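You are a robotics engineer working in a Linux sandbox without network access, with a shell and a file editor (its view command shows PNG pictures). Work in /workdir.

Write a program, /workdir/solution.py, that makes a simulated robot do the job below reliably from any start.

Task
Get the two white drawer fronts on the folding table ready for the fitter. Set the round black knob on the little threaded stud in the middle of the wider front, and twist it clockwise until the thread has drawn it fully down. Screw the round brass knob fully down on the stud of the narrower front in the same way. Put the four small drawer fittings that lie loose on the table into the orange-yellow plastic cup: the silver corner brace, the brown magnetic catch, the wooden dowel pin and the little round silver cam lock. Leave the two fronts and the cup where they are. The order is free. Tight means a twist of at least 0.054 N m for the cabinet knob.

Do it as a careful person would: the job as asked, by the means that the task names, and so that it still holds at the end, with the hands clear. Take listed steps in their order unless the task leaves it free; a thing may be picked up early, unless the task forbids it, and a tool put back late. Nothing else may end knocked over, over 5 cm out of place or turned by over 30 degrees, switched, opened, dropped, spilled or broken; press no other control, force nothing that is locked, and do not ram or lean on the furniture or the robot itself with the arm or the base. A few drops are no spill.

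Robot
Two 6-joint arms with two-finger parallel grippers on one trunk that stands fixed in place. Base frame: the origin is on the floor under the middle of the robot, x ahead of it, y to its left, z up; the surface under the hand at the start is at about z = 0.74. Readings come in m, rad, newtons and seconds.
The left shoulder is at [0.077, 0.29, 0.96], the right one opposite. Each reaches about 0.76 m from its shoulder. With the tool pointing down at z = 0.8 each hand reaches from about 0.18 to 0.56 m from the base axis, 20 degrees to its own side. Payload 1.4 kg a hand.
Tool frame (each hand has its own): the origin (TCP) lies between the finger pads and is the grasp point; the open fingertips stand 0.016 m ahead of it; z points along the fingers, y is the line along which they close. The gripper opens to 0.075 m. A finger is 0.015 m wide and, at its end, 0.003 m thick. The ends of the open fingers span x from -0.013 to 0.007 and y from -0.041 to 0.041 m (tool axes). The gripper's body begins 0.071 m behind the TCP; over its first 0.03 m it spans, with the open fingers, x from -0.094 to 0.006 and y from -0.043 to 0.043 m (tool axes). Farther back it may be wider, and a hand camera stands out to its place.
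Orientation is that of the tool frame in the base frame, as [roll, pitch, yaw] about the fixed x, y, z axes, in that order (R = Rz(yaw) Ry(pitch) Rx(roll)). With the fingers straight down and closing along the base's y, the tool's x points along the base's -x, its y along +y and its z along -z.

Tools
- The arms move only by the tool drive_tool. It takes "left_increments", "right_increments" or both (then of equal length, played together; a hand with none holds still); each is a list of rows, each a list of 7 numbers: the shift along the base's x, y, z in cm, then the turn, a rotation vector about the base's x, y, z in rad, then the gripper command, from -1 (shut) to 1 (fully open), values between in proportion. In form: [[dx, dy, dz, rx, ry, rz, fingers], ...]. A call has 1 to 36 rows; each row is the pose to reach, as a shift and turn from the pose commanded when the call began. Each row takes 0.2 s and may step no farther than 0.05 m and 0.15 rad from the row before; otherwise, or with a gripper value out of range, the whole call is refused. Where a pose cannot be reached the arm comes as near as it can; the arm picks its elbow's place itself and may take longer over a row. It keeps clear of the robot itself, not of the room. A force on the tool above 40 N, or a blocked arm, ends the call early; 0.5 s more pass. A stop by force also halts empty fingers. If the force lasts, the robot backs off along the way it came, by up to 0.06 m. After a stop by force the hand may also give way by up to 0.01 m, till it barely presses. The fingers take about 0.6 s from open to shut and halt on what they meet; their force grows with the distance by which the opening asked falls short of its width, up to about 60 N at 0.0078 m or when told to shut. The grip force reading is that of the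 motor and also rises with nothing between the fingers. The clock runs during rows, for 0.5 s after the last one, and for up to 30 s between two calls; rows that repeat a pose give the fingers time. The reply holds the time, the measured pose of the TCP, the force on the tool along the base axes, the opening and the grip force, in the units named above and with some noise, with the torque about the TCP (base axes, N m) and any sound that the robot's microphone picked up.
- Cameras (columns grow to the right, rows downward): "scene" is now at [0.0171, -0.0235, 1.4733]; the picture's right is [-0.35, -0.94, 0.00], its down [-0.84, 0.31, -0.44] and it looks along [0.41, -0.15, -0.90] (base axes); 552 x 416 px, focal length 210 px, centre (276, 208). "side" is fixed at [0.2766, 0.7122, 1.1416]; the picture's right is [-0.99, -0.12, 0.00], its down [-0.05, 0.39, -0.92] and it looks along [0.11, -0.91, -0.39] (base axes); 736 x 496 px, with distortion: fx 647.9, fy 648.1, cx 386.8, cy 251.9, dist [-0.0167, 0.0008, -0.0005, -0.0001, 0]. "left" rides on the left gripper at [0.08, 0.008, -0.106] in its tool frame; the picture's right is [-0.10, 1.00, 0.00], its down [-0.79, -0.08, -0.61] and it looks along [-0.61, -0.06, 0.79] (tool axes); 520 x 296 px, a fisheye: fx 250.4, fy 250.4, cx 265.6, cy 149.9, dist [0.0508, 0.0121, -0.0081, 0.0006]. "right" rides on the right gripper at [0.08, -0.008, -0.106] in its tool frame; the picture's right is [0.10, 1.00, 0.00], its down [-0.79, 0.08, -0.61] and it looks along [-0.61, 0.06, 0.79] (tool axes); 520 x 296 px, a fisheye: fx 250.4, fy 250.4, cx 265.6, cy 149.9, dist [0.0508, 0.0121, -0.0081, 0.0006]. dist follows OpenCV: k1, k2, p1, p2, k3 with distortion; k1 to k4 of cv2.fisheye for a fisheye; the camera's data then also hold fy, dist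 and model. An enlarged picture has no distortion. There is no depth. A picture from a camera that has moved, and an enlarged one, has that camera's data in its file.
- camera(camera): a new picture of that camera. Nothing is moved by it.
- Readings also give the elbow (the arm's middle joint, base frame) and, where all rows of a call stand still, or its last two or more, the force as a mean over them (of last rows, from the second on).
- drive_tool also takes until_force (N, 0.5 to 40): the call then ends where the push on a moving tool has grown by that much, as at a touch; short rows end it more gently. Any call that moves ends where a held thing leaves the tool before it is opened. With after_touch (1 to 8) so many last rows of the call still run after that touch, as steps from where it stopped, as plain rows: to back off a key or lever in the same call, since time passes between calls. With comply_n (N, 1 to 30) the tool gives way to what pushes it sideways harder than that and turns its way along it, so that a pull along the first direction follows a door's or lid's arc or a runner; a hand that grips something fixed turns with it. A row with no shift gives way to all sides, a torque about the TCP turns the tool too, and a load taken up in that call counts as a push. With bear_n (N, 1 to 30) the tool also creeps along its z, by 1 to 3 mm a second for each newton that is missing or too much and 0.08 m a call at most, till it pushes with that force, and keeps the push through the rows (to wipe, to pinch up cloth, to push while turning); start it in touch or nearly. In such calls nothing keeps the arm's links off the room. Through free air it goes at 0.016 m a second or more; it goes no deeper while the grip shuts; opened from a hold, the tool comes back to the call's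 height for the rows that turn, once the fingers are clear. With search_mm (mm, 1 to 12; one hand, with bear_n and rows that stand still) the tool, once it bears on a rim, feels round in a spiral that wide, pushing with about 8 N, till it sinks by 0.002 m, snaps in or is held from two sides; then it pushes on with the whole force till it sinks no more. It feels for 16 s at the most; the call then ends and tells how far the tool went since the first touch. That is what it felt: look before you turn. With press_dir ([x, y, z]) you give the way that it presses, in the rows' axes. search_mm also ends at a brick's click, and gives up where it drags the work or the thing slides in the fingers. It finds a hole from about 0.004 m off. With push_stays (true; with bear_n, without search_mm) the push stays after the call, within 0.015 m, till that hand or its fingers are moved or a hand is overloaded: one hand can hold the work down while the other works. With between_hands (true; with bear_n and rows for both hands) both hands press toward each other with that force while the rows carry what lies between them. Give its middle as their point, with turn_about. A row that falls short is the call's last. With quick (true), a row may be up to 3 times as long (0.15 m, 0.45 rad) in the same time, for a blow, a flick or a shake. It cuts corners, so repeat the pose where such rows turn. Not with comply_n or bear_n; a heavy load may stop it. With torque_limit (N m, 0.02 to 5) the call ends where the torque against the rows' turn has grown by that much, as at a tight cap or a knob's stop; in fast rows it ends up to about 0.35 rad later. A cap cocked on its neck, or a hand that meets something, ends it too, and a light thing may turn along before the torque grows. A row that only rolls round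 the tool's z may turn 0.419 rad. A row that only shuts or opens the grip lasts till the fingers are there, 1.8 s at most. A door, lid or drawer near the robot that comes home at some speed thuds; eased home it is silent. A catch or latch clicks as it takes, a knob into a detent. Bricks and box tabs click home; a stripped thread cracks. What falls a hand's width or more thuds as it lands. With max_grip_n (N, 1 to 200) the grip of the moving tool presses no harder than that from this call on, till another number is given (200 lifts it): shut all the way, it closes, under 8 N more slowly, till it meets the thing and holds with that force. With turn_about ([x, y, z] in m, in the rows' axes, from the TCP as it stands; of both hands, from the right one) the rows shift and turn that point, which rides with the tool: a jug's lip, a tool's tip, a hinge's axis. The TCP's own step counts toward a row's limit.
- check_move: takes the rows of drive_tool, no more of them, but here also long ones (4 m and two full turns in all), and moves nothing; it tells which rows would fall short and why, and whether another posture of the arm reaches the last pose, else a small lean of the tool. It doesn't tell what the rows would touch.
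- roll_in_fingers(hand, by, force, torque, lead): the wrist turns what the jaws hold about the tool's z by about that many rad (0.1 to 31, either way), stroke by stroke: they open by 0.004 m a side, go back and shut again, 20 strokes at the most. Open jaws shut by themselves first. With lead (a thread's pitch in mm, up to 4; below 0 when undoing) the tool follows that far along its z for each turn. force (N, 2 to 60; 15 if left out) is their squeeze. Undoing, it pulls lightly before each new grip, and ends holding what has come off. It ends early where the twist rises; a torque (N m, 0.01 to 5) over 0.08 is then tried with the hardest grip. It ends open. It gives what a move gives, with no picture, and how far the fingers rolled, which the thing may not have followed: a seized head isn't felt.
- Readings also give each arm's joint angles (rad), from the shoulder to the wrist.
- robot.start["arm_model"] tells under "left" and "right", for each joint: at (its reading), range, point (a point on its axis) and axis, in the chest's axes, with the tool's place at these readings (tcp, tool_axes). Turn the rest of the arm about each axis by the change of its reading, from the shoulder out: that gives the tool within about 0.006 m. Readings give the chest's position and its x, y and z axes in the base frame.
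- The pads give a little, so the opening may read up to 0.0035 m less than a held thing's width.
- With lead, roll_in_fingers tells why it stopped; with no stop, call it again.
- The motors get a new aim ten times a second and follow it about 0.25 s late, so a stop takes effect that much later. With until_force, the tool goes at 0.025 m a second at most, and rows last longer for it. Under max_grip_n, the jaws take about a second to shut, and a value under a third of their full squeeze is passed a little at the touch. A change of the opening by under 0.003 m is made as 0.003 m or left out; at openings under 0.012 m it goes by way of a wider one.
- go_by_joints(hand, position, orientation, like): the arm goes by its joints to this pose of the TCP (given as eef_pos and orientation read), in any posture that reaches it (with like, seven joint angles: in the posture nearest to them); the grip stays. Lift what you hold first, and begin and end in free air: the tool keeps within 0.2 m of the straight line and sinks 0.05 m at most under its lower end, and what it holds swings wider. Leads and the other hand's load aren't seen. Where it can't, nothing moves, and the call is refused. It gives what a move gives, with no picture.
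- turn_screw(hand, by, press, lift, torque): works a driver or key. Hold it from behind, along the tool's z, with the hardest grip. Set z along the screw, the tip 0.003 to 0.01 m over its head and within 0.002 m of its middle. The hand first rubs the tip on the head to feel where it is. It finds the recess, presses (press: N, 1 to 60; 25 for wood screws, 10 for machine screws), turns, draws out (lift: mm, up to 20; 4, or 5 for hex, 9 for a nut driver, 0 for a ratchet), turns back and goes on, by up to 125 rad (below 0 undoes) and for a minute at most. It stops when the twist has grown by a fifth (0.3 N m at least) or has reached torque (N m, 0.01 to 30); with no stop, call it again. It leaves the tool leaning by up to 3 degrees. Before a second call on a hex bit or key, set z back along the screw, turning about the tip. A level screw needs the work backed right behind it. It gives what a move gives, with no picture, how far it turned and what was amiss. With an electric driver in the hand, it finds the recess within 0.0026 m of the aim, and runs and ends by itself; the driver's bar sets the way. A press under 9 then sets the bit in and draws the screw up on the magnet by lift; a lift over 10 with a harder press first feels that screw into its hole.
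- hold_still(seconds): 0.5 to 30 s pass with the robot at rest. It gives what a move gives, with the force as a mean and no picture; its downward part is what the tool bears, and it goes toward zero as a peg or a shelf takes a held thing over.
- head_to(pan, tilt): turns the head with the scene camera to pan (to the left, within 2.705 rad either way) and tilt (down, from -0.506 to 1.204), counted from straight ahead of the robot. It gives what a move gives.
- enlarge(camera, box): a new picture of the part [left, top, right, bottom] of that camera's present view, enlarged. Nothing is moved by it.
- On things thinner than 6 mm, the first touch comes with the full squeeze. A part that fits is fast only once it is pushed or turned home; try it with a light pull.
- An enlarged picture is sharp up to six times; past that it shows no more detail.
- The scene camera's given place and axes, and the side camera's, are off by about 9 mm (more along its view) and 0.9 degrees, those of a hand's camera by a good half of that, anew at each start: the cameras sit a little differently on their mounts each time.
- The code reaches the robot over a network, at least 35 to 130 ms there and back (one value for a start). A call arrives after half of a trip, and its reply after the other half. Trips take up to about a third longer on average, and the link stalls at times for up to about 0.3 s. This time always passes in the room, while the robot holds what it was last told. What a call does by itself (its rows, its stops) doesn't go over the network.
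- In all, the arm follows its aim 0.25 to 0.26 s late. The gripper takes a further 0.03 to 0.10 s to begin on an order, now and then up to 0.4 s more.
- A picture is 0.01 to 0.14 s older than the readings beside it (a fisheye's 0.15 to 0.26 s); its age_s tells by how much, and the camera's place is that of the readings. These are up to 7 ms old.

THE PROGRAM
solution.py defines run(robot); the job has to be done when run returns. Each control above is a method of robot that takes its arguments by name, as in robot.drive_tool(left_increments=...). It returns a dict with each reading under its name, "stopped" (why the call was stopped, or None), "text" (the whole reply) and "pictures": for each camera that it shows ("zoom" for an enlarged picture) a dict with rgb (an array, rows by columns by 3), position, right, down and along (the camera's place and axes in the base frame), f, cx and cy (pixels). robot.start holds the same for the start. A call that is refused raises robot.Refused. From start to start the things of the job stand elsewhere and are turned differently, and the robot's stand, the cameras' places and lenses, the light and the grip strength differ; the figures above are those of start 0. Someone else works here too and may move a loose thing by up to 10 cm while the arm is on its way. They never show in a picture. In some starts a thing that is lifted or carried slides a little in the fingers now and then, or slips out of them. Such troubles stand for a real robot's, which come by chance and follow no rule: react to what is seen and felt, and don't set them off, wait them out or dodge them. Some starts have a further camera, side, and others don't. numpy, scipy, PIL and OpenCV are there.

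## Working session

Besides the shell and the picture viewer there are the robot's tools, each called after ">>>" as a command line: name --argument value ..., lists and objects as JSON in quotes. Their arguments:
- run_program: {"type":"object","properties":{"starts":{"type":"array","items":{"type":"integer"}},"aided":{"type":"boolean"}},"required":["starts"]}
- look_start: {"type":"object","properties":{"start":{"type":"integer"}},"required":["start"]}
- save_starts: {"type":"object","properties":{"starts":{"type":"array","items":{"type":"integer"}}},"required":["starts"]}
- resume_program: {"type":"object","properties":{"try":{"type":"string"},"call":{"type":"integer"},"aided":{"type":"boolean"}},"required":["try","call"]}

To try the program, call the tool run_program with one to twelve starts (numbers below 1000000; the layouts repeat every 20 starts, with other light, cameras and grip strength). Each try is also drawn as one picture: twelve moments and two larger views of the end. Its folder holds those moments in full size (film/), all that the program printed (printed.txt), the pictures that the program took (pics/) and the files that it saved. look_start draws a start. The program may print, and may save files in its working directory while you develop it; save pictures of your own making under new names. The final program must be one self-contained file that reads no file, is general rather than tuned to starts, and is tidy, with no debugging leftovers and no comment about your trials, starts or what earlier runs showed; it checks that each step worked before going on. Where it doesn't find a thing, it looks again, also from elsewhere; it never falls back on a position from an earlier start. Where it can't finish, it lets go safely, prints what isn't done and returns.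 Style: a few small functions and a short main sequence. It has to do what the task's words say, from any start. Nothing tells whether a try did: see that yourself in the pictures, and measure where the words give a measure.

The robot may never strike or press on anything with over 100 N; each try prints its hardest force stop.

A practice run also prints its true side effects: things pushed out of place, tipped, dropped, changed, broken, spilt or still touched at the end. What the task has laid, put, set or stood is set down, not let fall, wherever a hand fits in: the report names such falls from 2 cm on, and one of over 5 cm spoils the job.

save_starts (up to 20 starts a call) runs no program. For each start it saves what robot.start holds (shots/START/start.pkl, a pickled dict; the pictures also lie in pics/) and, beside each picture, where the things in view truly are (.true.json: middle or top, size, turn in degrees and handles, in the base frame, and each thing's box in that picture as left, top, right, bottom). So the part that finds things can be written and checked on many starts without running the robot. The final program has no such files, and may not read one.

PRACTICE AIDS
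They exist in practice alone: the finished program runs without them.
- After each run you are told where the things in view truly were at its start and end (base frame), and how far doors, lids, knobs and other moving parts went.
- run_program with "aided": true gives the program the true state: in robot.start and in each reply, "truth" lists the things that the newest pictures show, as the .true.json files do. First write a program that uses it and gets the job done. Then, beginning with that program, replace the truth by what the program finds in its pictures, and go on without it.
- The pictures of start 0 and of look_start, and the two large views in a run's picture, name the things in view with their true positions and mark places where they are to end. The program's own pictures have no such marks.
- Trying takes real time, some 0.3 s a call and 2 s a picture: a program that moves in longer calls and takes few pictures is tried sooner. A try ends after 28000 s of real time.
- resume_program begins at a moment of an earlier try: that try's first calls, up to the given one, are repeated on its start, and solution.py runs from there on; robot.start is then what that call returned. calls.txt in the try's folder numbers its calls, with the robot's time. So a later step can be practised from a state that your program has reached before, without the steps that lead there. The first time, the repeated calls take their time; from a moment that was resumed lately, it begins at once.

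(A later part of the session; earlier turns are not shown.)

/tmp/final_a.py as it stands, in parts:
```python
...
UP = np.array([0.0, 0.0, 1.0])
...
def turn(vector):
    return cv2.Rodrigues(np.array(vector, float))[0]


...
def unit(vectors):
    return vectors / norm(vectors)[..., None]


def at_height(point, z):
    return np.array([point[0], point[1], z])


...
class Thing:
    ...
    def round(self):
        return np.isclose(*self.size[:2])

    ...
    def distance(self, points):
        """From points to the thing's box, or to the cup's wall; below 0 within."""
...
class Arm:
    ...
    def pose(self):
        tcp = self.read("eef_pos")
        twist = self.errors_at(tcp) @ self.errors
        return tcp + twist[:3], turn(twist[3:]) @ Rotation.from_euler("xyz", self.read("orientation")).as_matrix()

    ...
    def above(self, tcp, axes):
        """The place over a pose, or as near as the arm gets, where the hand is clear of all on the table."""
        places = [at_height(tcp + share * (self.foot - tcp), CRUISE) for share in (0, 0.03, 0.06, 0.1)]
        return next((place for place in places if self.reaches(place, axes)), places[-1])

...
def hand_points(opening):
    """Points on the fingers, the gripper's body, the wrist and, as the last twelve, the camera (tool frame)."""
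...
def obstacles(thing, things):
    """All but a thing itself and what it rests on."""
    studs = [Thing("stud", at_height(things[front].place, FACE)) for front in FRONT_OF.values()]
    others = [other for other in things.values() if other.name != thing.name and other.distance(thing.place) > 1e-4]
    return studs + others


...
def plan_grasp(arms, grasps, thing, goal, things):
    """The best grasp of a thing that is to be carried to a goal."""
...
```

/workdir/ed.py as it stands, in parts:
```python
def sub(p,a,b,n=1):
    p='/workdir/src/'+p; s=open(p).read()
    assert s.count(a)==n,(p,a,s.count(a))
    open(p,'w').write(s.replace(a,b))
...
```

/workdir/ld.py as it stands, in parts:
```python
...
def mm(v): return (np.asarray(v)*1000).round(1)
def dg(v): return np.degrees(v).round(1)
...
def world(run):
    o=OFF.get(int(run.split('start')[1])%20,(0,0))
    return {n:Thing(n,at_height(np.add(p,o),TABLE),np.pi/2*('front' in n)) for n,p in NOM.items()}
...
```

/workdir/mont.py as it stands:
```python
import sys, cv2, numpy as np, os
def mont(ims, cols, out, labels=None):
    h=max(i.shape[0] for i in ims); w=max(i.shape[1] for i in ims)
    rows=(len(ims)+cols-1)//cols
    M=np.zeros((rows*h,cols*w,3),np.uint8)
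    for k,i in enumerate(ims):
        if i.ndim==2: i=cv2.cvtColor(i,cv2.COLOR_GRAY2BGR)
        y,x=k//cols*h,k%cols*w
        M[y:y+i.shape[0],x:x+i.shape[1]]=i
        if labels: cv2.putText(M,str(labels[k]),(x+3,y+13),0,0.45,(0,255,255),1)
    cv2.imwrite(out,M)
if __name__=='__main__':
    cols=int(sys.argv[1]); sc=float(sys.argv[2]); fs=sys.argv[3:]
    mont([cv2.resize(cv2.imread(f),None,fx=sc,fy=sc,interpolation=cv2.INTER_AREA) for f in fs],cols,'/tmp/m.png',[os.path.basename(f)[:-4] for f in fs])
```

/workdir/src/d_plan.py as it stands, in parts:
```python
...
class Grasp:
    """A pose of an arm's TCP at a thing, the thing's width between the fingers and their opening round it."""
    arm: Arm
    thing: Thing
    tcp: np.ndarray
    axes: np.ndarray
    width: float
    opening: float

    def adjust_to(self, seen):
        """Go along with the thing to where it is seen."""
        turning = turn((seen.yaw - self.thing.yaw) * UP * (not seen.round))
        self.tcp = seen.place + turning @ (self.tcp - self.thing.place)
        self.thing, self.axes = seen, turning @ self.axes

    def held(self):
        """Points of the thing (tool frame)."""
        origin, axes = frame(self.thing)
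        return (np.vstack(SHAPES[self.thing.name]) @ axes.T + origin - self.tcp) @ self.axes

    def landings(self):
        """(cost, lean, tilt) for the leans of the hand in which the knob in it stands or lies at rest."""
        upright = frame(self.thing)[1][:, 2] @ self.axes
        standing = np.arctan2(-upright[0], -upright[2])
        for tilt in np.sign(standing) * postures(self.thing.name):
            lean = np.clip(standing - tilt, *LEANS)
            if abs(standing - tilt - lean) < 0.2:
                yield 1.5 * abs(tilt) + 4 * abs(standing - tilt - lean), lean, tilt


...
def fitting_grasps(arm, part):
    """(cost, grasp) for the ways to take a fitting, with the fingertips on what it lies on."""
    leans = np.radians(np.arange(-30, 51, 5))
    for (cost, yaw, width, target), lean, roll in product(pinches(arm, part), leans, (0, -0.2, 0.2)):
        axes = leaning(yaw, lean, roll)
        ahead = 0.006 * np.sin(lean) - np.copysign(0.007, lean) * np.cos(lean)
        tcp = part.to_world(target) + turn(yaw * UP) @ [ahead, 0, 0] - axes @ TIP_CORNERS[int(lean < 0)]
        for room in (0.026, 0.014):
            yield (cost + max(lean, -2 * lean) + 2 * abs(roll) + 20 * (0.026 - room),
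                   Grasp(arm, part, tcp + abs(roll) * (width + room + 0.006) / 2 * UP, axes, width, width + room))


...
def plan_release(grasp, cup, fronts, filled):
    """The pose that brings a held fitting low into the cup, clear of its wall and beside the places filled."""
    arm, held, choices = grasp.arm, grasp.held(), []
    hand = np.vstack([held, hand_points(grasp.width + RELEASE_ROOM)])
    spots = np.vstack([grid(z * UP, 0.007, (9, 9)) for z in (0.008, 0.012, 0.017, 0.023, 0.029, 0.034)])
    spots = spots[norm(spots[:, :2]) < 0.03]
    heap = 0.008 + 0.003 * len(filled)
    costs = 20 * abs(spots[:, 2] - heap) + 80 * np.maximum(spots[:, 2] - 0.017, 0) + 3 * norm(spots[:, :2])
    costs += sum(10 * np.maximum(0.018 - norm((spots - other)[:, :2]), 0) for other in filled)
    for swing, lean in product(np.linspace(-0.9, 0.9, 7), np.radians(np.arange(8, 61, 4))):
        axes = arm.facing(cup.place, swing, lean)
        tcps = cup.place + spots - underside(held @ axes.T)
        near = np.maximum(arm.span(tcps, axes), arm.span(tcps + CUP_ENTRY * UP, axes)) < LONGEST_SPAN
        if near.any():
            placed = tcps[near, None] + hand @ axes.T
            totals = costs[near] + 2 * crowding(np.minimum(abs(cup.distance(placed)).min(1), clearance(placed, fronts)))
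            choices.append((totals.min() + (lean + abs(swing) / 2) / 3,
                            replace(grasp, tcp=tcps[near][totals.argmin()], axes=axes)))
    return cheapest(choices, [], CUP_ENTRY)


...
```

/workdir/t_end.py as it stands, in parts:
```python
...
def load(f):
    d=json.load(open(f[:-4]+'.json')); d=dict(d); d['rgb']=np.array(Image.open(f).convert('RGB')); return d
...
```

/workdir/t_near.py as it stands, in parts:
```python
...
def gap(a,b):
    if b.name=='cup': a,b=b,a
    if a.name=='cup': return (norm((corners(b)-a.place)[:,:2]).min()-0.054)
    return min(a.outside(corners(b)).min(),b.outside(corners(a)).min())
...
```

```bash
cd /workdir && cp -r src src_final_a && cat t_near.py && echo ------- && cat t_far.py && echo ---- && cat ld.py ed.py && ls shots | head -50 && ls *.py
```

```text
from ld import *
import time,types,sys
r=types.SimpleNamespace(start=pickle.load(open('shots/0/start.pkl','rb'))); arms=[Arm(r,'left'),Arm(r,'right')]
def corners(t):
    if t.name=='cup': return t.place+lathe((54,5))
    return t.to_world(np.array(list(product(np.linspace(-.5,.5,12),np.linspace(-.5,.5,8),(.3,))))*t.size)
def gap(a,b):
    if b.name=='cup': a,b=b,a
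    if a.name=='cup': return (norm((corners(b)-a.place)[:,:2]).min()-0.054)
    return min(a.outside(corners(b)).min(),b.outside(corners(a)).min())
def show(W,n):
    t=time.time()
    try:
        g=plan_grasp(arms,fitting_grasps,W[n],W['cup'].place,W) if n in FITTINGS else plan_grasp([min(arms,key=lambda a:norm(a.foot-W[FRONT_OF[n]].place))],screwing_grasps,W[n],W[FRONT_OF[n]].place,W)
        pts=(g.tcp+np.outer(np.linspace(0,.08,17),UP))[:,None]+hand_points(g.opening)@g.axes.T
        c,who=min((o.distance(pts).min(),o.name) for o in obstacles(W[n],W))
        tip=(g.tcp+g.axes@[0,0,.016]-W[n].place)@turn(W[n].yaw*UP)
        s=f"{n:10} {g.arm.side:5} z {dg(g.axes[:2,2])} y {g.axes[:,1].round(2)} at {mm(tip[:2])} open {g.opening*1000:.0f} clr {c*1000:.1f} {who}"
    except Trouble as e: s=f'{n} {e}'; c=-1
    return c,s+f' {time.time()-t:.1f}s'
if __name__=='__main__':
  W=world('start16'); W['cup'].place[:2]=.510,-.108; W['dowel']=Thing('dowel',np.array([.475,-.048,TABLE]),np.radians(-3)); print(show(W,'dowel')[1])
  rng=np.random.default_rng(int(sys.argv[2])); N=0; cs=[]
  while N<int(sys.argv[1]):
    st=rng.integers(20); W=world(f'start{st}'); m=rng.choice([*FITTINGS,*FITTINGS,'cup','cup',*FRONT_OF,*FRONT_OF.values()]); a=rng.uniform(0,7); W[m].place=W[m].place+rng.uniform(.05,.1)*np.array([np.cos(a),np.sin(a),0]); W[m].yaw+=rng.uniform(-.15,.15)
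    g,who=min((gap(o,W[m]),o.name) for o in W.values() if o is not W[m])
    if g<0.002 or corners(W[m])[:,0].min()<.19: continue
    N+=1
    if g>0.035: cs.append(1); continue
    todo=[n for n in (*FITTINGS,*FRONT_OF) if n==m or gap(W[n],W[m])<.035]
    if not todo: cs.append(1); continue
    res=[show(W,n) for n in todo]; c,s=min(res); cs.append(c)
    if c<0.005: print(st,m,mm(W[m].place)[:2],f'gap {g*1000:.0f} {who} |',s,flush=True)
  cs=np.array(cs); print([(k,int((cs<k/1000).sum())) for k in (-2,0,2,4,6)],N)
-------
from t_near import *
rng=np.random.default_rng(int(sys.argv[2])); N=0; bad=0
while N<int(sys.argv[1]):
    st=rng.integers(20); W=world(f'start{st}')
    for t in W.values(): t.place=t.place+[0.007,0,0]
    m=rng.choice([*FITTINGS,'cup']); a=rng.uniform(0,7); W[m].place=W[m].place+rng.uniform(.05,.1)*np.array([np.cos(a),np.sin(a),0]); W[m].yaw+=rng.uniform(-.15,.15)
    g,who=min((gap(o,W[m]),o.name) for o in W.values() if o is not W[m])
    if g<0.002: continue
    N+=1
    d=min(norm((W[m].place-a.foot)[:2]) for a in arms)
    if d<.6: continue
    try:
        for n in ([m] if m!='cup' else ['brace','dowel']):
            V={k:t for k,t in W.items() if k not in FITTINGS or k==n}
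            g=plan_grasp(arms,fitting_grasps,W[n],W['cup'].place,V)
            p=plan_release(g,W['cup'],[W['wide front'],W['narrow front']])
            pts=p.tcp+np.vstack([g.held(),hand_points(g.width+.01)])@p.axes.T
            if m=='cup' and abs(W['cup'].distance(pts)).min()<.003: print('   tight',st,n,mm(W[m].place)[:2],mm(abs(W['cup'].distance(pts)).min()),mm(pts[:,2].min()-TABLE))
    except Trouble as e: bad+=1; print(st,m,n,mm(W[m].place)[:2],round(d,3),e,flush=True)
print(bad,N)
----
import pickle,glob,os
from mont import mont
for f in ('a_core','b_arm','c_see','d_plan'):
    if os.path.exists(f'/workdir/src/{f}.py'): exec(compile(open(f'/workdir/src/{f}.py').read(),f,'exec'))
def log(*a): pass
def keep(*a,**k): pass
def mm(v): return (np.asarray(v)*1000).round(1)
def dg(v): return np.degrees(v).round(1)
np.set_printoptions(suppress=True,precision=3,linewidth=200)
def load(run):
    out=[]
    for d in pickle.load(open(f'{run}/data.pkl','rb')):
        v=View.__new__(View); v.rgb=cv2.imdecode(d['png'],1).astype(np.float32); v.free=cv2.imdecode(d["free"],0).astype(np.float32)
        v.f,v.centre,v.place,v.axes=d['f'],d['centre'],d['place'],d['axes']; d['v']=v; out.append(d)
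    return out
def bgr(v): return np.ascontiguousarray(np.clip(v.rgb if hasattr(v,'rgb') else v,0,255)[...,::-1].astype(np.uint8))
def crop(v,P,r,size=130):
    u=v.pixels(P); k=r*v.f/norm(P-v.place); return cv2.resize(cv2.getRectSubPix(bgr(v),(int(2*k),int(2*k)),tuple(map(float,u))),(size,size),interpolation=cv2.INTER_CUBIC)
NOM={'wide front':(.41,-.16),'narrow front':(.4,.14),'cup':(.56,-.01),'catch':(.54,-.13),'brace':(.54,-.2),'dowel':(.53,.11),'cam lock':(.53,.18),'black knob':(.27,-.1),'brass knob':(.27,.08)}
OFF={11:(.1,.05),12:(.1,.05),4:(.05,-.1),14:(.05,-.1),16:(-.05,-.1),19:(-.05,-.1),1:(.05,.05),7:(0,-.1),10:(0,-.05),13:(.05,-.05),17:(.05,-.05),15:(.05,0)}
def world(run):
    o=OFF.get(int(run.split('start')[1])%20,(0,0))
    return {n:Thing(n,at_height(np.add(p,o),TABLE),np.pi/2*('front' in n)) for n,p in NOM.items()}
def tiles_of(run,D):
    if '/006_' in run:
        W=world(run); tw,_,_=fit_fronts(D[0]['v'],[W['wide front'],W['narrow front']],(0.02,0.03),(1e-4,1e-4),24)
        vs=[d['v'] for d in D[1:5]]
        for v in vs: v.nudge(tw)
        return vs
    return [d['v'] for d in D if d['tag']=='tile'][:4]
def tint_at(v,P,r=2):
    usual = np.median(tints(np.log(v.rgb[::8, ::8] + 10))[v.free[::8, ::8] > 0], 0)
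    u=v.pixels(P).round().astype(int)
    return np.median(tints(np.log(v.rgb[u[1]-r:u[1]+r+1,u[0]-r:u[0]+r+1]+10)).reshape(-1,3),0)-usual
def sub(p,a,b,n=1):
    p='/workdir/src/'+p; s=open(p).read()
    assert s.count(a)==n,(p,a,s.count(a))
    open(p,'w').write(s.replace(a,b))
def between(p,a,b,new):
    p='/workdir/src/'+p; s=open(p).read(); i=s.index(a); j=s.index(b,i) if b else len(s); open(p,'w').write(s[:i]+new+s[j:])
0
1
10
11
12
13
14
15
16
17
18
19
2
3
4
5
6
7
8
9
base.py
ed.py
fit1.py
fit2.py
fit3.py
kin.py
ld.py
mont.py
solution.py
t_a.py
t_black.py
t_br.py
t_cal.py
t_cal2.py
t_cam.py
t_cam2.py
t_cup.py
t_cup2.py
t_det.py
t_dim.py
t_dim2.py
t_end.py
t_end2.py
t_eng.py
t_fall.py
t_far.py
t_fetch.py
t_knob.py
t_last.py
t_look.py
t_low.py
t_mkcal.py
t_moves.py
t_mute.py
t_near.py
t_plan.py
t_post.py
t_spot.py
t_stud.py
t_surv.py
t_v.py
t_w.py
t_x.py
tab.py
```

```bash
cd /workdir && python3 - <<'EOF'
import glob,json
fs=sorted(glob.glob('runs/028_start451/pics/*_zoom.json'), key=lambda f:int(f.split('/')[-1].split('_')[0]))
out=[]
for f in fs:
    j=json.load(open(f))
    if round(j['f'])==499: out.append(f[:-5]+'.png')
print(len(out))
import os
os.system('python3 mont.py 5 0.48 '+' '.join(out[:4]+out[-6:]))
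EOF
```

```text
15
```

View /tmp/m.png

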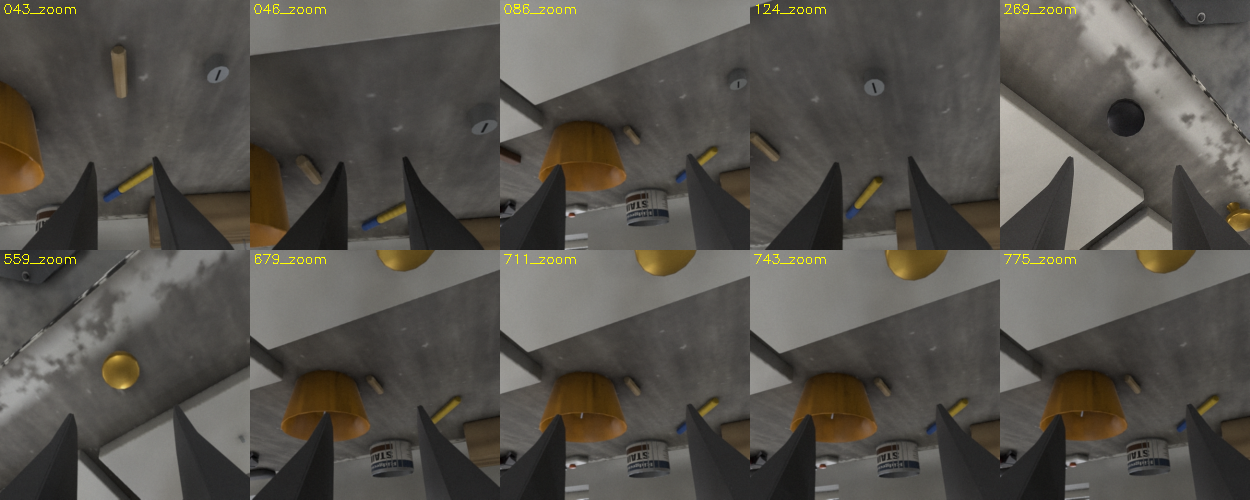

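```bash
cd /workdir && cat t_moves.py | head -40; (timeout 500 python3 t_near.py 500 11 > /tmp/n1.txt 2>&1 &  timeout 500 python3 t_near.py 500 12 > /tmp/n2.txt 2>&1; wait); cat /tmp/n1.txt /tmp/n2.txt
```

```text
from ld import *
TN={'corner brace':'brace','magnetic catch':'catch','dowel pin':'dowel','cam lock':'cam lock','parts cup':'cup','deep drawer front':'wide front','small drawer front':'narrow front'}
for f in sorted(glob.glob('runs/0[01][0-9]_*/data.pkl')):
    run=os.path.dirname(f)
    if run[5:8] in('013','016','018'): continue
    W=world(run); done=set()
    for d in pickle.load(open(f,'rb')):
        for t in d.get('truth') or []:
            n=TN.get(t['name'])
            if n and n not in done and t['tilt']<5 and t['centre'][2]<(0.7475 if n in FITTINGS else 0.772) and norm(np.array(t['centre'][:2])-W[n].place[:2])>0.025:
                done.add(n); th=Thing(n,at_height(t['centre'],TABLE),np.radians(t['yaw'])); dc=norm((th.place-W['cup'].place)[:2])
                if n in FITTINGS and dc<0.04: continue
                s=th.size/2; ring=th.to_world([[a*s[0],b*s[1],.005] for a in np.linspace(-1,1,21) for b in np.linspace(-1,1,21)]) if n!='cup' else th.place+lathe((54,5))
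                gaps={m:(norm((ring-o.place)[:,:2]).min()-.054 if m=='cup' else o.distance(ring).min()) for m,o in W.items() if m!=n}
                print(run[5:],n,mm(th.place-W[n].place)[:2].round(),t['yaw'],{m:round(g*1000) for m,g in gaps.items() if g<0.045})
dowel      right z [ 28.1 -11.3] y [ 0.05  0.98 -0.2 ] at [-11.9   0.6] open 24 clr 6.3 cup 3.0s
12 dowel [664.4 110.7] gap 11 cup | dowel      left  z [ 34.9 -14.6] y [ 0.16  0.97 -0.2 ] at [ 3.2 -0. ] open 24 clr 2.8 cup 0.6s
12 brace [ 662.5 -101.1] gap 3 catch | brace there is no clear way to it 0.3s
19 narrow front [325.  124.8] gap 9 brass knob | brass knob left  z [0. 0.] y [0.72 0.69 0.  ] at [0. 0.] open 46 clr 2.9 narrow front 0.1s
7 brace [ 578.  -252.1] gap 4 catch | brace      right z [8.5 9. ] y [0.33 0.92 0.2 ] at [-12.5   0. ] open 42 clr 3.9 catch 0.7s
3 brace [ 579.  -109.6] gap 3 catch | brace      right z [15.  16.5] y [-0.32  0.93  0.2 ] at [-10.8  -0.1] open 42 clr 2.8 catch 0.6s
12 catch [ 693.9 -123.3] gap 12 brace | catch      right z [34.  16.5] y [-0.21  0.96  0.2 ] at [-10.8   0. ] open 42 clr 3.3 brace 0.5s
3 catch [610.4 -67.4] gap 5 cup | catch      right z [26.8 21.2] y [-0.38  0.91  0.2 ] at [16.7 -0. ] open 30 clr -2.4 cup 1.1s
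5 dowel [525.1 163.2] gap 4 cam lock | cam lock   left  z [14.7 16.8] y [-0.96  0.21 -0.2 ] at [-0.2  1.2] open 41 clr 4.9 dowel 1.3s
19 wide front [ 341.8 -308.6] gap 6 black knob | black knob right z [0. 0.] y [-0.53  0.85  0.  ] at [0. 0.] open 60 clr 2.2 wide front 0.1s
14 brace [ 628.4 -255.8] gap 10 catch | brace      right z [21.2  6.9] y [0.18 0.96 0.2 ] at [-11.   -0.7] open 42 clr 2.3 catch 0.5s
16 dowel [501.1 104.5] gap 12 cam lock | dowel      left  z [ 5.  -0.2] y [0.03 1.   0.  ] at [-0.5  0. ] open 36 clr 4.8 cam lock 0.2s
18 catch [ 551.  -181.3] gap 2 brace | catch      right z [0. 0.] y [ 1.   -0.02  0.  ] at [0. 1.] open 70 clr 4.2 brace 0.5s
2 cam lock [472.2 168.1] gap 4 narrow front | cam lock   left  z [0. 0.] y [-0.09  1.    0.  ] at [-1.  -0.2] open 29 clr 2.5 narrow front 2.0s
15 catch [ 578.8 -179.8] gap 3 brace | catch      right z [29.9  4.7] y [0.17 0.97 0.2 ] at [-12.1  -1.1] open 42 clr -0.3 brace 1.8s
14 black knob [ 355.9 -164.2] gap 2 wide front | black knob right z [0. 0.] y [-0.13  0.99  0.  ] at [0. 0.] open 46 clr 3.4 wide front 0.1s
6 catch [582.4 -79.5] gap 5 cup | catch      right z [ 5.1 36.5] y [-0.99  0.14  0.  ] at [0.  3.1] open 70 clr 3.0 cup 0.8s
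2 dowel [573.9  51.8] gap 3 cup | dowel      left  z [  0.6 -43.9] y [1.   0.01 0.  ] at [-0. -4.] open 66 clr 1.6 cup 1.1s
12 brace [ 663.  -102.8] gap 6 catch | brace      right z [30.3 15.7] y [-0.2   0.96  0.2 ] at [-9.3 -0. ] open 30 clr -2.9 catch 0.3s
[(-2, 3), (0, 4), (2, 5), (4, 15), (6, 29)] 500
dowel      right z [ 28.1 -11.3] y [ 0.05  0.98 -0.2 ] at [-11.9   0.6] open 24 clr 6.3 cup 3.0s
0 cam lock [470.4 115.1] gap 3 narrow front | cam lock   left  z [0. 0.] y [0.02 1.   0.  ] at [-1.  0.] open 41 clr 1.8 narrow front 2.0s
10 dowel [588.9  10.7] gap 10 cup | dowel      left  z [ 12.6 -42.7] y [0.97 0.12 0.2 ] at [-0.9 -4. ] open 66 clr 3.5 cup 1.0s
2 brass knob [318.6 166.6] gap 4 narrow front | brass knob left  z [0. 0.] y [-0.12  0.99  0.  ] at [0. 0.] open 60 clr 4.8 narrow front 0.1s
17 dowel [621.1   5.8] gap 5 cup | dowel      left  z [ 12.4 -42.7] y [0.97 0.11 0.2 ] at [-0.9 -4. ] open 66 clr 3.2 cup 0.7s
5 cup [572.2 -58.9] gap 10 catch | catch      right z [28.6  9.9] y [0.   0.98 0.2 ] at [ 2.1 -0.6] open 30 clr 4.9 cup 1.1s
7 brace [ 522.7 -251.3] gap 5 catch | brace      right z [-2.6 11.1] y [-0.22  0.95  0.2 ] at [-13.   -0.2] open 42 clr 2.6 wide front 1.1s
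14 catch [ 662.1 -181.5] gap 15 cup | catch      right z [33.5  6.6] y [0.08 0.98 0.2 ] at [16.6 -0.7] open 30 clr 0.8 cup 0.9s
12 brace [697.7 -91.8] gap 13 catch | brace      right z [40.1  5.9] y [-0.14  0.99  0.  ] at [-8.5 -0. ] open 42 clr -0.9 wide front 0.2s
16 brace [ 474.1 -252.3] gap 6 catch | brace      right z [-2.1 11.2] y [-0.18  0.96  0.2 ] at [-13.   -0.2] open 42 clr 2.9 catch 1.4s
6 brace [ 544.2 -105.8] gap 6 catch | brace      right z [-0.5  5. ] y [0.99 0.11 0.  ] at [0.  1.5] open 66 clr 4.7 catch 0.4s
11 cam lock [570.6 212.5] gap 2 narrow front | cam lock   left  z [ 12.8 -13.3] y [ 0.17  0.97 -0.2 ] at [0.6 0.1] open 29 clr -0.3 narrow front 1.0s
4 cam lock [522.1 125.4] gap 5 narrow front | cam lock   left  z [9.9 0.4] y [-0.04  1.    0.  ] at [0.1 0. ] open 41 clr 1.8 narrow front 1.4s
15 catch [596.2 -74.2] gap 3 cup | catch      right z [10.7 32.4] y [-0.98  0.04 -0.2 ] at [-0.7  2.6] open 70 clr 3.6 cup 0.9s
7 brace [ 532.2 -211.8] gap 2 catch | brace      right z [-0.  5.] y [-1.   -0.01  0.  ] at [ 0.  -0.5] open 54 clr 2.2 catch 1.0s
19 cam lock [420.7 140.5] gap 2 narrow front | cam lock   left  z [0. 0.] y [0.02 1.   0.  ] at [-1.   0.1] open 41 clr 2.3 narrow front 2.4s
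9 cam lock [469.8 232.1] gap 2 narrow front | cam lock   left  z [0. 0.] y [0.16 0.99 0.  ] at [-1.   0.2] open 29 clr -1.4 narrow front 2.0s
5 brass knob [315.3   5.9] gap 7 narrow front | brass knob left  z [0. 0.] y [0.25 0.97 0.  ] at [0. 0.] open 60 clr 4.0 narrow front 0.1s
0 dowel [603.7  45.5] gap 3 cup | dowel there is no clear way to it 1.1s
11 catch [ 659.9 -129.7] gap 4 brace | catch      right z [37.8  0.5] y [-0.24  0.95 -0.2 ] at [16.8  1.5] open 42 clr 2.5 brace 0.8s
12 brace [ 620.3 -102.9] gap 5 wide front | brace      right z [24.2 10.4] y [-0.01  0.98  0.2 ] at [-10.4  -0.5] open 42 clr -0.4 wide front 0.4s
16 brace [ 472.6 -353.9] gap 7 wide front | brace      right z [0. 0.] y [-0.12  0.99  0.  ] at [-13.  -0.] open 42 clr 4.5 wide front 0.1s
14 dowel [606.1 -47.4] gap 4 cup | dowel      right z [37.4 -5.9] y [-0.07  0.98 -0.2 ] at [-10.9   0.8] open 24 clr -3.8 cup 1.1s
14 cam lock [522.7 120.9] gap 5 narrow front | cam lock   left  z [9.9 0.3] y [-0.03  1.    0.  ] at [ 0.1 -0. ] open 41 clr 2.6 narrow front 1.4s
10 cam lock [470.8 111.9] gap 2 narrow front | cam lock   left  z [0. 0.] y [0.03 1.   0.  ] at [-1.   0.2] open 41 clr 2.0 narrow front 2.1s
1 cam lock [520.2 194.5] gap 3 narrow front | cam lock   left  z [ 7.8 12.8] y [-0.17  0.97  0.2 ] at [ 0.1 -0.2] open 29 clr -0.7 narrow front 1.5s
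[(-2, 2), (0, 7), (2, 10), (4, 20), (6, 32)] 500
```

```bash
cd /workdir && sed -i "s#runs/0\[01\]\[0-9\]_\*#runs/0[012][0-9]_*#" t_moves.py && timeout 550 python3 t_moves.py 2>&1 | tail -120
```

```text
006_start16 catch [ 60. -38.] -2.0 {'brace': 24}
007_start11 narrow front [26. 54.] 90.0 {'cup': 44, 'dowel': 24, 'cam lock': 36}
008_start0 dowel [ 22. -47.] -1.0 {'cup': 14}
008_start0 cup [ 12. -33.] 2.0 {'wide front': 23, 'catch': 26}
010_start27 wide front [ -8. -76.] 90.0 {'catch': 31, 'brace': 33, 'black knob': 31}
010_start27 cup [-2. 28.] 2.0 {'wide front': 20, 'narrow front': 44, 'dowel': 34}
010_start34 narrow front [18. 67.] 90.0 {'dowel': 32, 'cam lock': 45}
011_start46 narrow front [36. 82.] 90.0 {'dowel': 14, 'cam lock': 27}
012_start64 cam lock [70. 67.] -1.0 {}
012_start68 cup [ 60. -35.] 0.0 {'catch': 43}
017_start100 catch [70. -9.] 0.0 {}
017_start103 brace [  4. -59.] 4.0 {'wide front': 28}
017_start108 brace [36. 78.] -3.0 {'catch': -6}
019_start142 dowel [-17. -51.] -1.0 {'narrow front': 33, 'cup': 15}
019_start143 dowel [91. 29.] -9.0 {}
019_start155 dowel [ 64. -30.] -1.0 {'cup': 33}
019_start156 dowel [ -9. -61.] -3.0 {'narrow front': 41, 'cup': 3}
020_start171 catch [87. -1.] 0.0 {}
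020_start176 dowel [ 50. -64.] -5.0 {'cup': -1}
020_start176 cup [-20. -17.] 4.0 {'wide front': -8, 'narrow front': 31, 'catch': 41}
020_start179 cam lock [-22.  45.] -7.0 {'narrow front': 40}
021_start184 dowel [-38.  49.] -3.0 {'narrow front': 12, 'cam lock': 14}
025_start201 cam lock [ -1. -98.] -5.0 {'cup': 33, 'dowel': 15}
025_start204 dowel [ 64. -49.] 0.0 {'cup': 14}
025_start219 cam lock [48. 71.] 2.0 {}
```

```bash
cd /workdir && grep -n "UP" src/d_plan.py && grep -n "dev$" src/*.py | head -60
```

```text
3:STAND = Thing("stand", TABLE * UP)         # the plate that carries the arms; they keep room for an open hand from it
18:        turning = turn((seen.yaw - self.thing.yaw) * UP * (not seen.round))
69:    descent = grasp.tcp + np.outer([0, 0.02, 0.04, 0.06], UP)
92:        tcps = grasp.tcp + outward * unit(at_height(grasp.tcp - arm.foot, 0)) + np.outer([0, height], UP)
104:    return turn(yaw * UP) @ turn([roll, 0, 0]) @ turn([0, -lean, 0]) @ DOWN
126:        tcp = part.to_world(target) + turn(yaw * UP) @ [ahead, 0, 0] - axes @ TIP_CORNERS[int(lean < 0)]
129:                   Grasp(arm, part, tcp + abs(roll) * (width + room + 0.006) / 2 * UP, axes, width, width + room))
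133:    return Grasp(arm, knob, knob.place + KNOB_GRIP * UP, arm.facing(knob.place, swing), KNOB_WIDTH, opening)
169:    spots = np.vstack([grid(z * UP, 0.007, (9, 9)) for z in (0.008, 0.012, 0.017, 0.023, 0.029, 0.034)])
177:        near = np.maximum(arm.span(tcps, axes), arm.span(tcps + CUP_ENTRY * UP, axes)) < LONGEST_SPAN
183:    return cheapest(choices, [], CUP_ENTRY)
201:    free = [arm.reaches(stud + 0.04 * UP, arm.facing(stud, swing), spare=1) for swing in swings]
src/b_arm.py:157:        log('    settled', tries + 1, mm(at - tcp), mm(turn_vector(now @ axes.T)))  #dev
src/b_arm.py:167:            log('    rest', abs(self.read("joint angles") - before).max().round(4)) if abs(self.read("joint angles") - before).max() > 0.004 else 0  #dev
src/b_arm.py:176:        view.meta = dict(side=self.side, q=self.read('joint angles'), errors=self.errors, mount=self.mount, raw=(view.place, view.axes), pose=(tcp, axes), w=self.read('width'), F=self.read('force'), n=self.robot.n)  #dev
src/b_arm.py:190:        keep("mount", view, self.robot)  #dev
src/b_arm.py:202:        keep('calib', view, self.robot, q=self.read('joint angles'), front=(front.name, front.place, front.yaw))  #dev
src/b_arm.py:207:        log('   surprise', round(twist @ weights @ twist, 1))  #dev
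src/b_arm.py:214:        log('   learn', mm(twist[:3]), dg(twist[3:]), 'rest', mm(rest[:3]), dg(rest[3:]))  #dev
src/c_see.py:180:    log('   spot', thing.name, round(score, 2), mm(seen.place - thing.place)[:2], dg(seen.yaw))  #dev
src/c_see.py:248:    log('   round', thing.name, mm((change * play)[:3]), dg((change * play)[3:]), round(share, 2))  #dev
src/c_see.py:268:    log('fronts', [(round(s, 2), *mm(t.place).tolist(), dg(t.yaw).item()) for f in fronts for s, t in f])  #dev
src/c_see.py:269:    keep('wide', view, robot)  #dev
src/c_see.py:281:        keep('tile', tile, robot)  #dev
src/e_job.py:19:        log('mount', arm.side, mm(arm.mount))  #dev
src/e_job.py:34:        state(arm, f'  down {mm(depth)} {mm(height)}')  #dev
src/e_job.py:52:    state(grasp.arm, '  gripped')  #dev
src/e_job.py:68:        keep(grasp.thing.name, view, arm.robot)  #dev
src/e_job.py:76:    log('  touch', mm(height), 'lean', dg(np.arccos(-grasp.axes[2, 2])), 'off', mm(grasp.tcp - arm.pose()[0]))  #dev
src/e_job.py:102:        state(arm, f'  in cup {mm(arm.pose()[0] - arm.goal)}')  #dev
src/e_job.py:113:    keep('cup', view, arm.robot)  #dev
src/e_job.py:119:    log('  release lean', dg(np.arccos(-release.axes[2, 2])), 'low', mm((release.tcp + grasp.held() @ release.axes.T)[:, 2].min() - place[2]), 'cup', mm(place), mm(cup.place), 'room', mm(abs(Thing('cup', place).distance(release.tcp + hand_points(grasp.width + RELEASE_ROOM) @ release.axes.T)).min()))  #dev
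src/e_job.py:122:    arm.goal = release.tcp  #dev
src/e_job.py:127:    arm.look(); tell(arm.robot, place, '  ')  #dev
src/e_job.py:138:    keep(knob.name, view, arm.robot)  #dev
src/e_job.py:173:        log('  landing', mm(landing.thing.place), dg(landing.thing.tilt), 'z', dg(landing.axes[:2, 2]))  #dev
src/e_job.py:176:        grasp.arm.look(); tell(job.robot, landing.thing.place, '  landed')  #dev
src/e_job.py:197:    log('  in hand', mm((foot - tcp) @ axes), dg((axes.T @ knob_axes)[:2, 2]), 'tcp', mm(tcp))  #dev
src/e_job.py:208:    keep('stud', view, arm.robot, pose=arm.pose())  #dev
src/e_job.py:209:    tell(arm.robot, stud, f'  stud {mm(stud)}')  #dev
src/e_job.py:218:        tell(arm.robot, stud, f'  over {mm(foot - stud)}')  #dev
src/e_job.py:231:    tell(arm.robot, foot, f'  gap {mm(gap)} foot {mm(foot)} front {mm(front.place)} {dg(front.yaw)}')  #dev
src/e_job.py:252:        tell(arm.robot, foot, f'    fine {turned:.2f} along {dg(along)} T {arm.read("wrist_torque")} F {arm.read("force")}')  #dev
src/e_job.py:267:    state(arm, f'  stroke {turned:.2f}')  #dev
src/e_job.py:281:        log('  to turn', round(job.to_turn[name], 2), round(gap / LEAD, 2))  #dev
src/e_job.py:305:        log('  swings', swings)  #dev
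src/e_job.py:309:        arm.look(NEAR_BOX); tell(arm.robot, stud, '  pressed'); state(arm, '  pressed')  #dev
src/e_job.py:311:        arm.look(NEAR_BOX); tell(arm.robot, stud, '  turned'); state(arm, '  turned')  #dev
src/e_job.py:368:        keep('look ' + name, view, self.robot)  #dev
src/e_job.py:372:        log('  look', name, [(round(s, 2), *mm(t.place).round().astype(int).tolist(), round(np.degrees(t.yaw)), round(np.degrees(t.tilt))) for s, t in found]); tell(self.robot, thing.place, '   ')  #dev
src/e_job.py:387:        log('  grasp', grasp.arm.side, mm(grasp.tcp), 'z', dg(grasp.axes[:2, 2]), 'y', dg(grasp.axes[:, 1]), mm(grasp.opening), 'tilt', dg(thing.tilt))  #dev
src/e_job.py:424:        for name in names: log('  found', name, [(round(s, 2), *mm(t.place).round().astype(int).tolist(), round(np.degrees(t.yaw)), *([f't{np.degrees(t.tilt):.0f}'] if t.tilt else []), *('*' if t is self.things.get(name) else '')) for s, t in sorted(found, key=lambda p: -p[0]) if t.name == name][:4])  #dev
src/e_job.py:449:                keep('closer', view, arm.robot)  #dev
src/e_job.py:456:    robot = Spy(robot); t0 = time.time()  #dev
src/e_job.py:466:                log('==', name, robot.n, round(time.time() - t0), max(a.reading['time'] for a in job.arms))  #dev
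src/e_job.py:471:            log('TROUBLE', name, trouble, robot.n)  #dev
src/e_job.py:475:        finally:  #dev
src/e_job.py:476:            dump(robot)  #dev
src/e_job.py:480:    log('END', job.to_do, round(time.time() - t0))  #dev
```

```bash
cd /workdir && cat > t_jam.py <<'EOF'
from t_near import *
def show2(W,n):
    t=time.time()
    try:
        g=plan_grasp(arms,fitting_grasps,W[n],W['cup'].place,W)
        hs=np.linspace(0,.08,17)
        way=np.array([g.above(h) for h in hs]) if hasattr(g,'above') else g.tcp+np.outer(hs,UP)
        pts=way[:,None]+hand_points(g.opening)@g.axes.T
        c,who=min((o.distance(pts).min(),o.name) for o in obstacles(W[n],W))
        tip=(g.tcp+g.axes@[0,0,.016]-W[n].place)@turn(W[n].yaw*UP)
        s=f"{n:10} {g.arm.side:5} z {dg(g.axes[:2,2])} y {g.axes[:,1].round(2)} at {mm(tip[:2])} open {g.opening*1000:.0f} clr {c*1000:.1f} {who}"
    except Trouble as e: s=f'{n} {e}'; c=-1
    return c,s+f' {time.time()-t:.1f}s'
if __name__=='__main__':
  rng=np.random.default_rng(int(sys.argv[2])); N=0; cs=[]
  W=world('start11'); W['dowel'].place[:2]=.680,.102; print('451',show2(W,'dowel')[1])
  while N<int(sys.argv[1]):
    st=rng.integers(20); W=world(f'start{st}'); m=rng.choice(['dowel','dowel','catch','cup']); a=rng.uniform(0,7); W[m].place=W[m].place+rng.uniform(.05,.1)*np.array([np.cos(a),np.sin(a),0]); W[m].yaw+=rng.uniform(-.15,.15)
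    n=m if m!='cup' else min(['dowel','catch'],key=lambda k:gap(W[k],W['cup']))
    g=gap(W[n],W['cup'])
    if not -0.004<g<0.012 or min(gap(o,W[m]) for o in W.values() if o is not W[m] and {o.name,m}!={n,'cup'})<0.002: continue
    N+=1
    c,s=show2(W,n); cs.append(c)
    if c<0.004: print(st,m,mm(W[m].place)[:2],f'gap {g*1000:.0f} |',s,flush=True)
  cs=np.array(cs); print([(k,int((cs<k/1000).sum())) for k in (-100,-2,0,2,4,6)],N)
EOF
timeout 550 python3 t_jam.py 100 1
```

```text
451 dowel there is no clear way to it 0.5s
15 cup [601.7  52.3] gap -1 | dowel      left  z [  7.3 -43.9] y [0.98 0.   0.2 ] at [-0.9 -4. ] open 66 clr -4.0 cup 1.5s
14 dowel [599.4 -50.8] gap -1 | dowel      right z [37.7 -3.5] y [-0.14  0.97 -0.2 ] at [-11.2   1.5] open 24 clr -2.5 cup 1.2s
2 dowel [602.1  57.3] gap 10 | dowel      left  z [ 13.2 -22.7] y [-0.97 -0.12 -0.2 ] at [-0.7 -3.4] open 54 clr 1.3 cup 1.1s
6 cup [541.1  51.3] gap -0 | dowel      left  z [ -8.  -40.5] y [ 0.98  0.   -0.2 ] at [ 0.8 -3.5] open 66 clr 0.8 cup 2.3s
3 cup [556.4 -67.9] gap 0 | catch      right z [-0.  19.6] y [1. 0. 0.] at [0. 3.] open 58 clr 0.2 cup 2.1s
12 catch [668.6 -23. ] gap 1 | catch there is no clear way to it 0.3s
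13 catch [ 637.4 -120.3] gap -1 | catch there is no clear way to it 0.9s
11 dowel [658.2  99.1] gap -0 | dowel there is no clear way to it 0.7s
10 dowel [536.9  -6.6] gap -3 | dowel      left  z [ -1.6 -44.5] y [ 0.97  0.13 -0.2 ] at [ 0.9 -4. ] open 66 clr -2.3 cup 2.3s
4 catch [ 654.  -178.6] gap 10 | catch      right z [30.1 16.2] y [-0.21  0.96  0.2 ] at [16.7 -0. ] open 30 clr 0.9 cup 0.9s
12 dowel [685.5  94.2] gap -3 | dowel there is no clear way to it 0.4s
2 dowel [547.9  46.3] gap -4 | dowel      left  z [  3.6 -44.3] y [ 0.98 -0.08  0.2 ] at [-0.9 -4. ] open 66 clr -5.3 cup 2.1s
15 cup [618.9 -68.2] gap 0 | catch      right z [36.8  8.7] y [0.   0.98 0.2 ] at [-10.9  -0.8] open 30 clr 3.0 cup 1.5s
4 dowel [603.6 -46.5] gap 5 | dowel      right z [37.5 -5. ] y [-0.1   0.98 -0.2 ] at [-10.9   0.8] open 24 clr -2.6 cup 1.1s
13 catch [ 591.1 -120.6] gap -0 | catch      right z [ 2.  28.6] y [ 1.   -0.07  0.  ] at [0.  3.9] open 58 clr 0.7 cup 1.4s
12 cup [660.8 -15.8] gap 2 | catch      right z [30.2  2.5] y [0.24 0.95 0.2 ] at [-12.1  -1.1] open 30 clr 1.7 cup 0.8s
4 dowel [637.  -43.4] gap 8 | dowel there is no clear way to it 0.7s
11 catch [715.6 -20.3] gap 8 | catch there is no clear way to it 0.2s
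11 dowel [617.   99.1] gap 6 | dowel      left  z [33.4 -7.4] y [-0.06  0.98 -0.2 ] at [2.6 0.7] open 24 clr 3.8 cup 0.6s
19 dowel [516.9 -54.1] gap -4 | dowel      left  z [ 12.3 -39.4] y [0.97 0.1  0.2 ] at [-0.8 -3.5] open 66 clr -3.2 cup 2.8s
2 dowel [603.2  52.3] gap 9 | dowel      left  z [  4.2 -44.3] y [ 0.98 -0.07  0.2 ] at [-0.9 -4. ] open 66 clr 2.1 cup 1.0s
0 dowel [569.   50.2] gap 1 | dowel      left  z [  9.9 -40.1] y [0.98 0.04 0.2 ] at [-0.8 -3.5] open 66 clr 1.5 cup 1.6s
2 catch [593.1 -78.6] gap 5 | catch      right z [ 3.4 24. ] y [ 0.99 -0.14  0.  ] at [0.  3.4] open 58 clr 0.6 cup 1.1s
17 dowel [591.2  -3. ] gap -4 | dowel      right z [37.7 -2.8] y [-0.15  0.97 -0.2 ] at [-11.2   1.5] open 24 clr -1.6 cup 1.4s
12 cup [661.  -15.1] gap 3 | catch      right z [30.2  2.5] y [0.24 0.95 0.2 ] at [-12.1  -1.1] open 30 clr 2.4 cup 0.8s
15 catch [594.  -74.7] gap 2 | catch      right z [ 7.6 37.1] y [-0.98 -0.03 -0.2 ] at [-0.8  3.1] open 70 clr 3.0 wide front 1.3s
4 cup [600.1 -48.9] gap 0 | dowel      left  z [  7.3 -43.9] y [0.98 0.   0.2 ] at [-0.9 -4. ] open 66 clr -2.6 cup 1.6s
14 cup [593.4 -46.5] gap -2 | dowel      left  z [  7.3 -43.9] y [0.98 0.   0.2 ] at [-0.9 -4. ] open 66 clr -3.1 cup 1.6s
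18 cup [561.  -67.1] gap 1 | catch      right z [-0.  19.6] y [1. 0. 0.] at [0. 3.] open 58 clr 0.1 cup 2.2s
13 dowel [584.5  -1.8] gap 2 | dowel      left  z [ 11.8 -42.9] y [0.97 0.1  0.2 ] at [-0.9 -4. ] open 66 clr -1.0 cup 1.5s
4 dowel [587.4 -50.3] gap -0 | dowel      right z [ 36.2 -11.1] y [ 0.06  0.98 -0.2 ] at [-10.9   0.8] open 24 clr 1.5 cup 1.5s
6 dowel [594.3  55.3] gap 6 | dowel      left  z [  6.1 -43.5] y [0.99 0.14 0.  ] at [ 0. -4.] open 54 clr -1.4 cup 1.3s
18 dowel [531.1  47.9] gap -1 | dowel      left  z [ 32.5 -10.6] y [ 0.04  0.98 -0.2 ] at [-11.4   0.7] open 24 clr 3.2 cup 2.6s
18 dowel [588.4  46.9] gap -4 | dowel there is no clear way to it 1.4s
4 catch [ 654.4 -177.5] gap 10 | catch      right z [28.8 18.4] y [-0.28  0.94  0.2 ] at [ 2.7 -0. ] open 30 clr 0.7 cup 0.9s
4 dowel [652.2 -54.2] gap -0 | dowel there is no clear way to it 0.6s
14 dowel [631.  -46.1] gap 3 | dowel there is no clear way to it 0.8s
13 dowel [623.9   4. ] gap 4 | dowel there is no clear way to it 0.9s
10 cup [555.4  -5.5] gap 7 | dowel      left  z [  0.  -36.8] y [1. 0. 0.] at [ 0.  -3.1] open 66 clr 3.2 cup 1.4s
4 cup [574.5 -46.6] gap -2 | dowel      left  z [  8.  -40.5] y [0.98 0.   0.2 ] at [-0.8 -3.5] open 66 clr 1.6 cup 1.3s
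17 cup [ 608.2 -115.5] gap 2 | catch      right z [ 9.3 32.9] y [-0.98  0.   -0.2 ] at [-0.7  2.6] open 58 clr 1.4 cup 1.6s
8 cup [553.7  47.8] gap 4 | dowel      left  z [32.9 -9.3] y [ 0.    0.98 -0.2 ] at [-11.4   0.7] open 24 clr 3.5 cup 2.3s
[(-100, 10), (-2, 18), (0, 21), (2, 34), (4, 42), (6, 56)] 100
```

```bash
cd /workdir && python3 - <<'EOF'
from ed import *
sub('d_plan.py','''    width: float
    opening: float

''','''    width: float
    opening: float
    slanted: bool = False                  # the hand comes and goes along its fingers, not straight down and up

    def above(self, height):
        """Where the TCP is at this height on its way to the pose."""
        return self.tcp + np.multiply.outer(height, self.axes[:, 2] / self.axes[2, 2] if self.slanted else UP)

''')
sub('d_plan.py','''    descent = grasp.tcp + np.outer([0, 0.02, 0.04, 0.06], UP)
''','''    descent = grasp.above([0, 0.02, 0.04, 0.06])
''')
sub('d_plan.py','''        tcps = grasp.tcp + outward * unit(at_height(grasp.tcp - arm.foot, 0)) + np.outer([0, height], UP)
''','''        tcps = grasp.above([0, height]) + outward * unit(at_height(grasp.tcp - arm.foot, 0))
''')
sub('d_plan.py','''        for room in (0.026, 0.014):
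            yield (cost + max(lean, -2 * lean) + 2 * abs(roll) + 20 * (0.026 - room),
                   Grasp(arm, part, tcp + abs(roll) * (width + room + 0.006) / 2 * UP, axes, width, width + room))
''','''        for room, slanted in product((0.026, 0.014), (False, True)):
            raised = tcp + abs(roll) * (width + room + 0.006) / 2 * UP
            yield (cost + max(lean, -2 * lean) + 2 * abs(roll) + 20 * (0.026 - room) + 0.2 * slanted,
                   Grasp(arm, part, raised, axes, width, width + room, slanted))
''')
sub('d_plan.py','replace(grasp, tcp=tcps[near][totals.argmin()], axes=axes)','replace(grasp, tcp=tcps[near][totals.argmin()], axes=axes, slanted=False)')
EOF
timeout 550 python3 t_jam.py 100 1
```

```text
451 dowel there is no clear way to it 0.9s
14 dowel [599.4 -50.8] gap -1 | dowel      right z [ 35.7 -12.7] y [ 0.11  0.97 -0.2 ] at [-10.9   0.8] open 24 clr -1.3 cup 2.7s
12 catch [668.6 -23. ] gap 1 | catch there is no clear way to it 0.6s
13 catch [ 637.4 -120.3] gap -1 | catch there is no clear way to it 1.8s
11 dowel [658.2  99.1] gap -0 | dowel there is no clear way to it 1.5s
4 catch [ 654.  -178.6] gap 10 | catch      right z [30.1 16.2] y [-0.21  0.96  0.2 ] at [16.7 -0. ] open 30 clr 0.9 cup 1.7s
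12 dowel [685.5  94.2] gap -3 | dowel there is no clear way to it 0.7s
2 dowel [547.9  46.3] gap -4 | dowel      left  z [ -3.4 -40.4] y [ 1.   -0.08  0.  ] at [ 0.  -3.5] open 66 clr 3.7 cup 3.4s
13 catch [ 591.1 -120.6] gap -0 | catch      right z [11.2 36.1] y [-0.98  0.07 -0.2 ] at [-0.8  3.1] open 58 clr 3.2 cup 2.7s
4 dowel [637.  -43.4] gap 8 | dowel      left  z [ 33.7 -17.1] y [ 0.23  0.95 -0.2 ] at [-10.8  -0. ] open 24 clr 0.3 cup 1.3s
11 catch [715.6 -20.3] gap 8 | catch there is no clear way to it 0.2s
17 dowel [591.2  -3. ] gap -4 | dowel      left  z [  8.  -25.1] y [-0.98  0.09 -0.2 ] at [-0.7 -3.4] open 66 clr 3.1 cup 3.1s
12 cup [661.  -15.1] gap 3 | catch      right z [36.8  8.7] y [0.   0.98 0.2 ] at [-10.9  -0.8] open 30 clr 3.6 cup 1.6s
18 dowel [588.4  46.9] gap -4 | dowel      left  z [  5.5 -43.5] y [0.99 0.13 0.  ] at [-0. -4.] open 66 clr 3.2 cup 2.7s
4 catch [ 654.4 -177.5] gap 10 | catch      right z [28.8 18.4] y [-0.28  0.94  0.2 ] at [16.7 -0. ] open 30 clr 2.1 cup 1.9s
4 dowel [652.2 -54.2] gap -0 | dowel there is no clear way to it 1.2s
14 dowel [631.  -46.1] gap 3 | dowel there is no clear way to it 1.6s
13 dowel [623.9   4. ] gap 4 | dowel there is no clear way to it 1.7s
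[(-100, 8), (-2, 8), (0, 9), (2, 11), (4, 17), (6, 34)] 100
```

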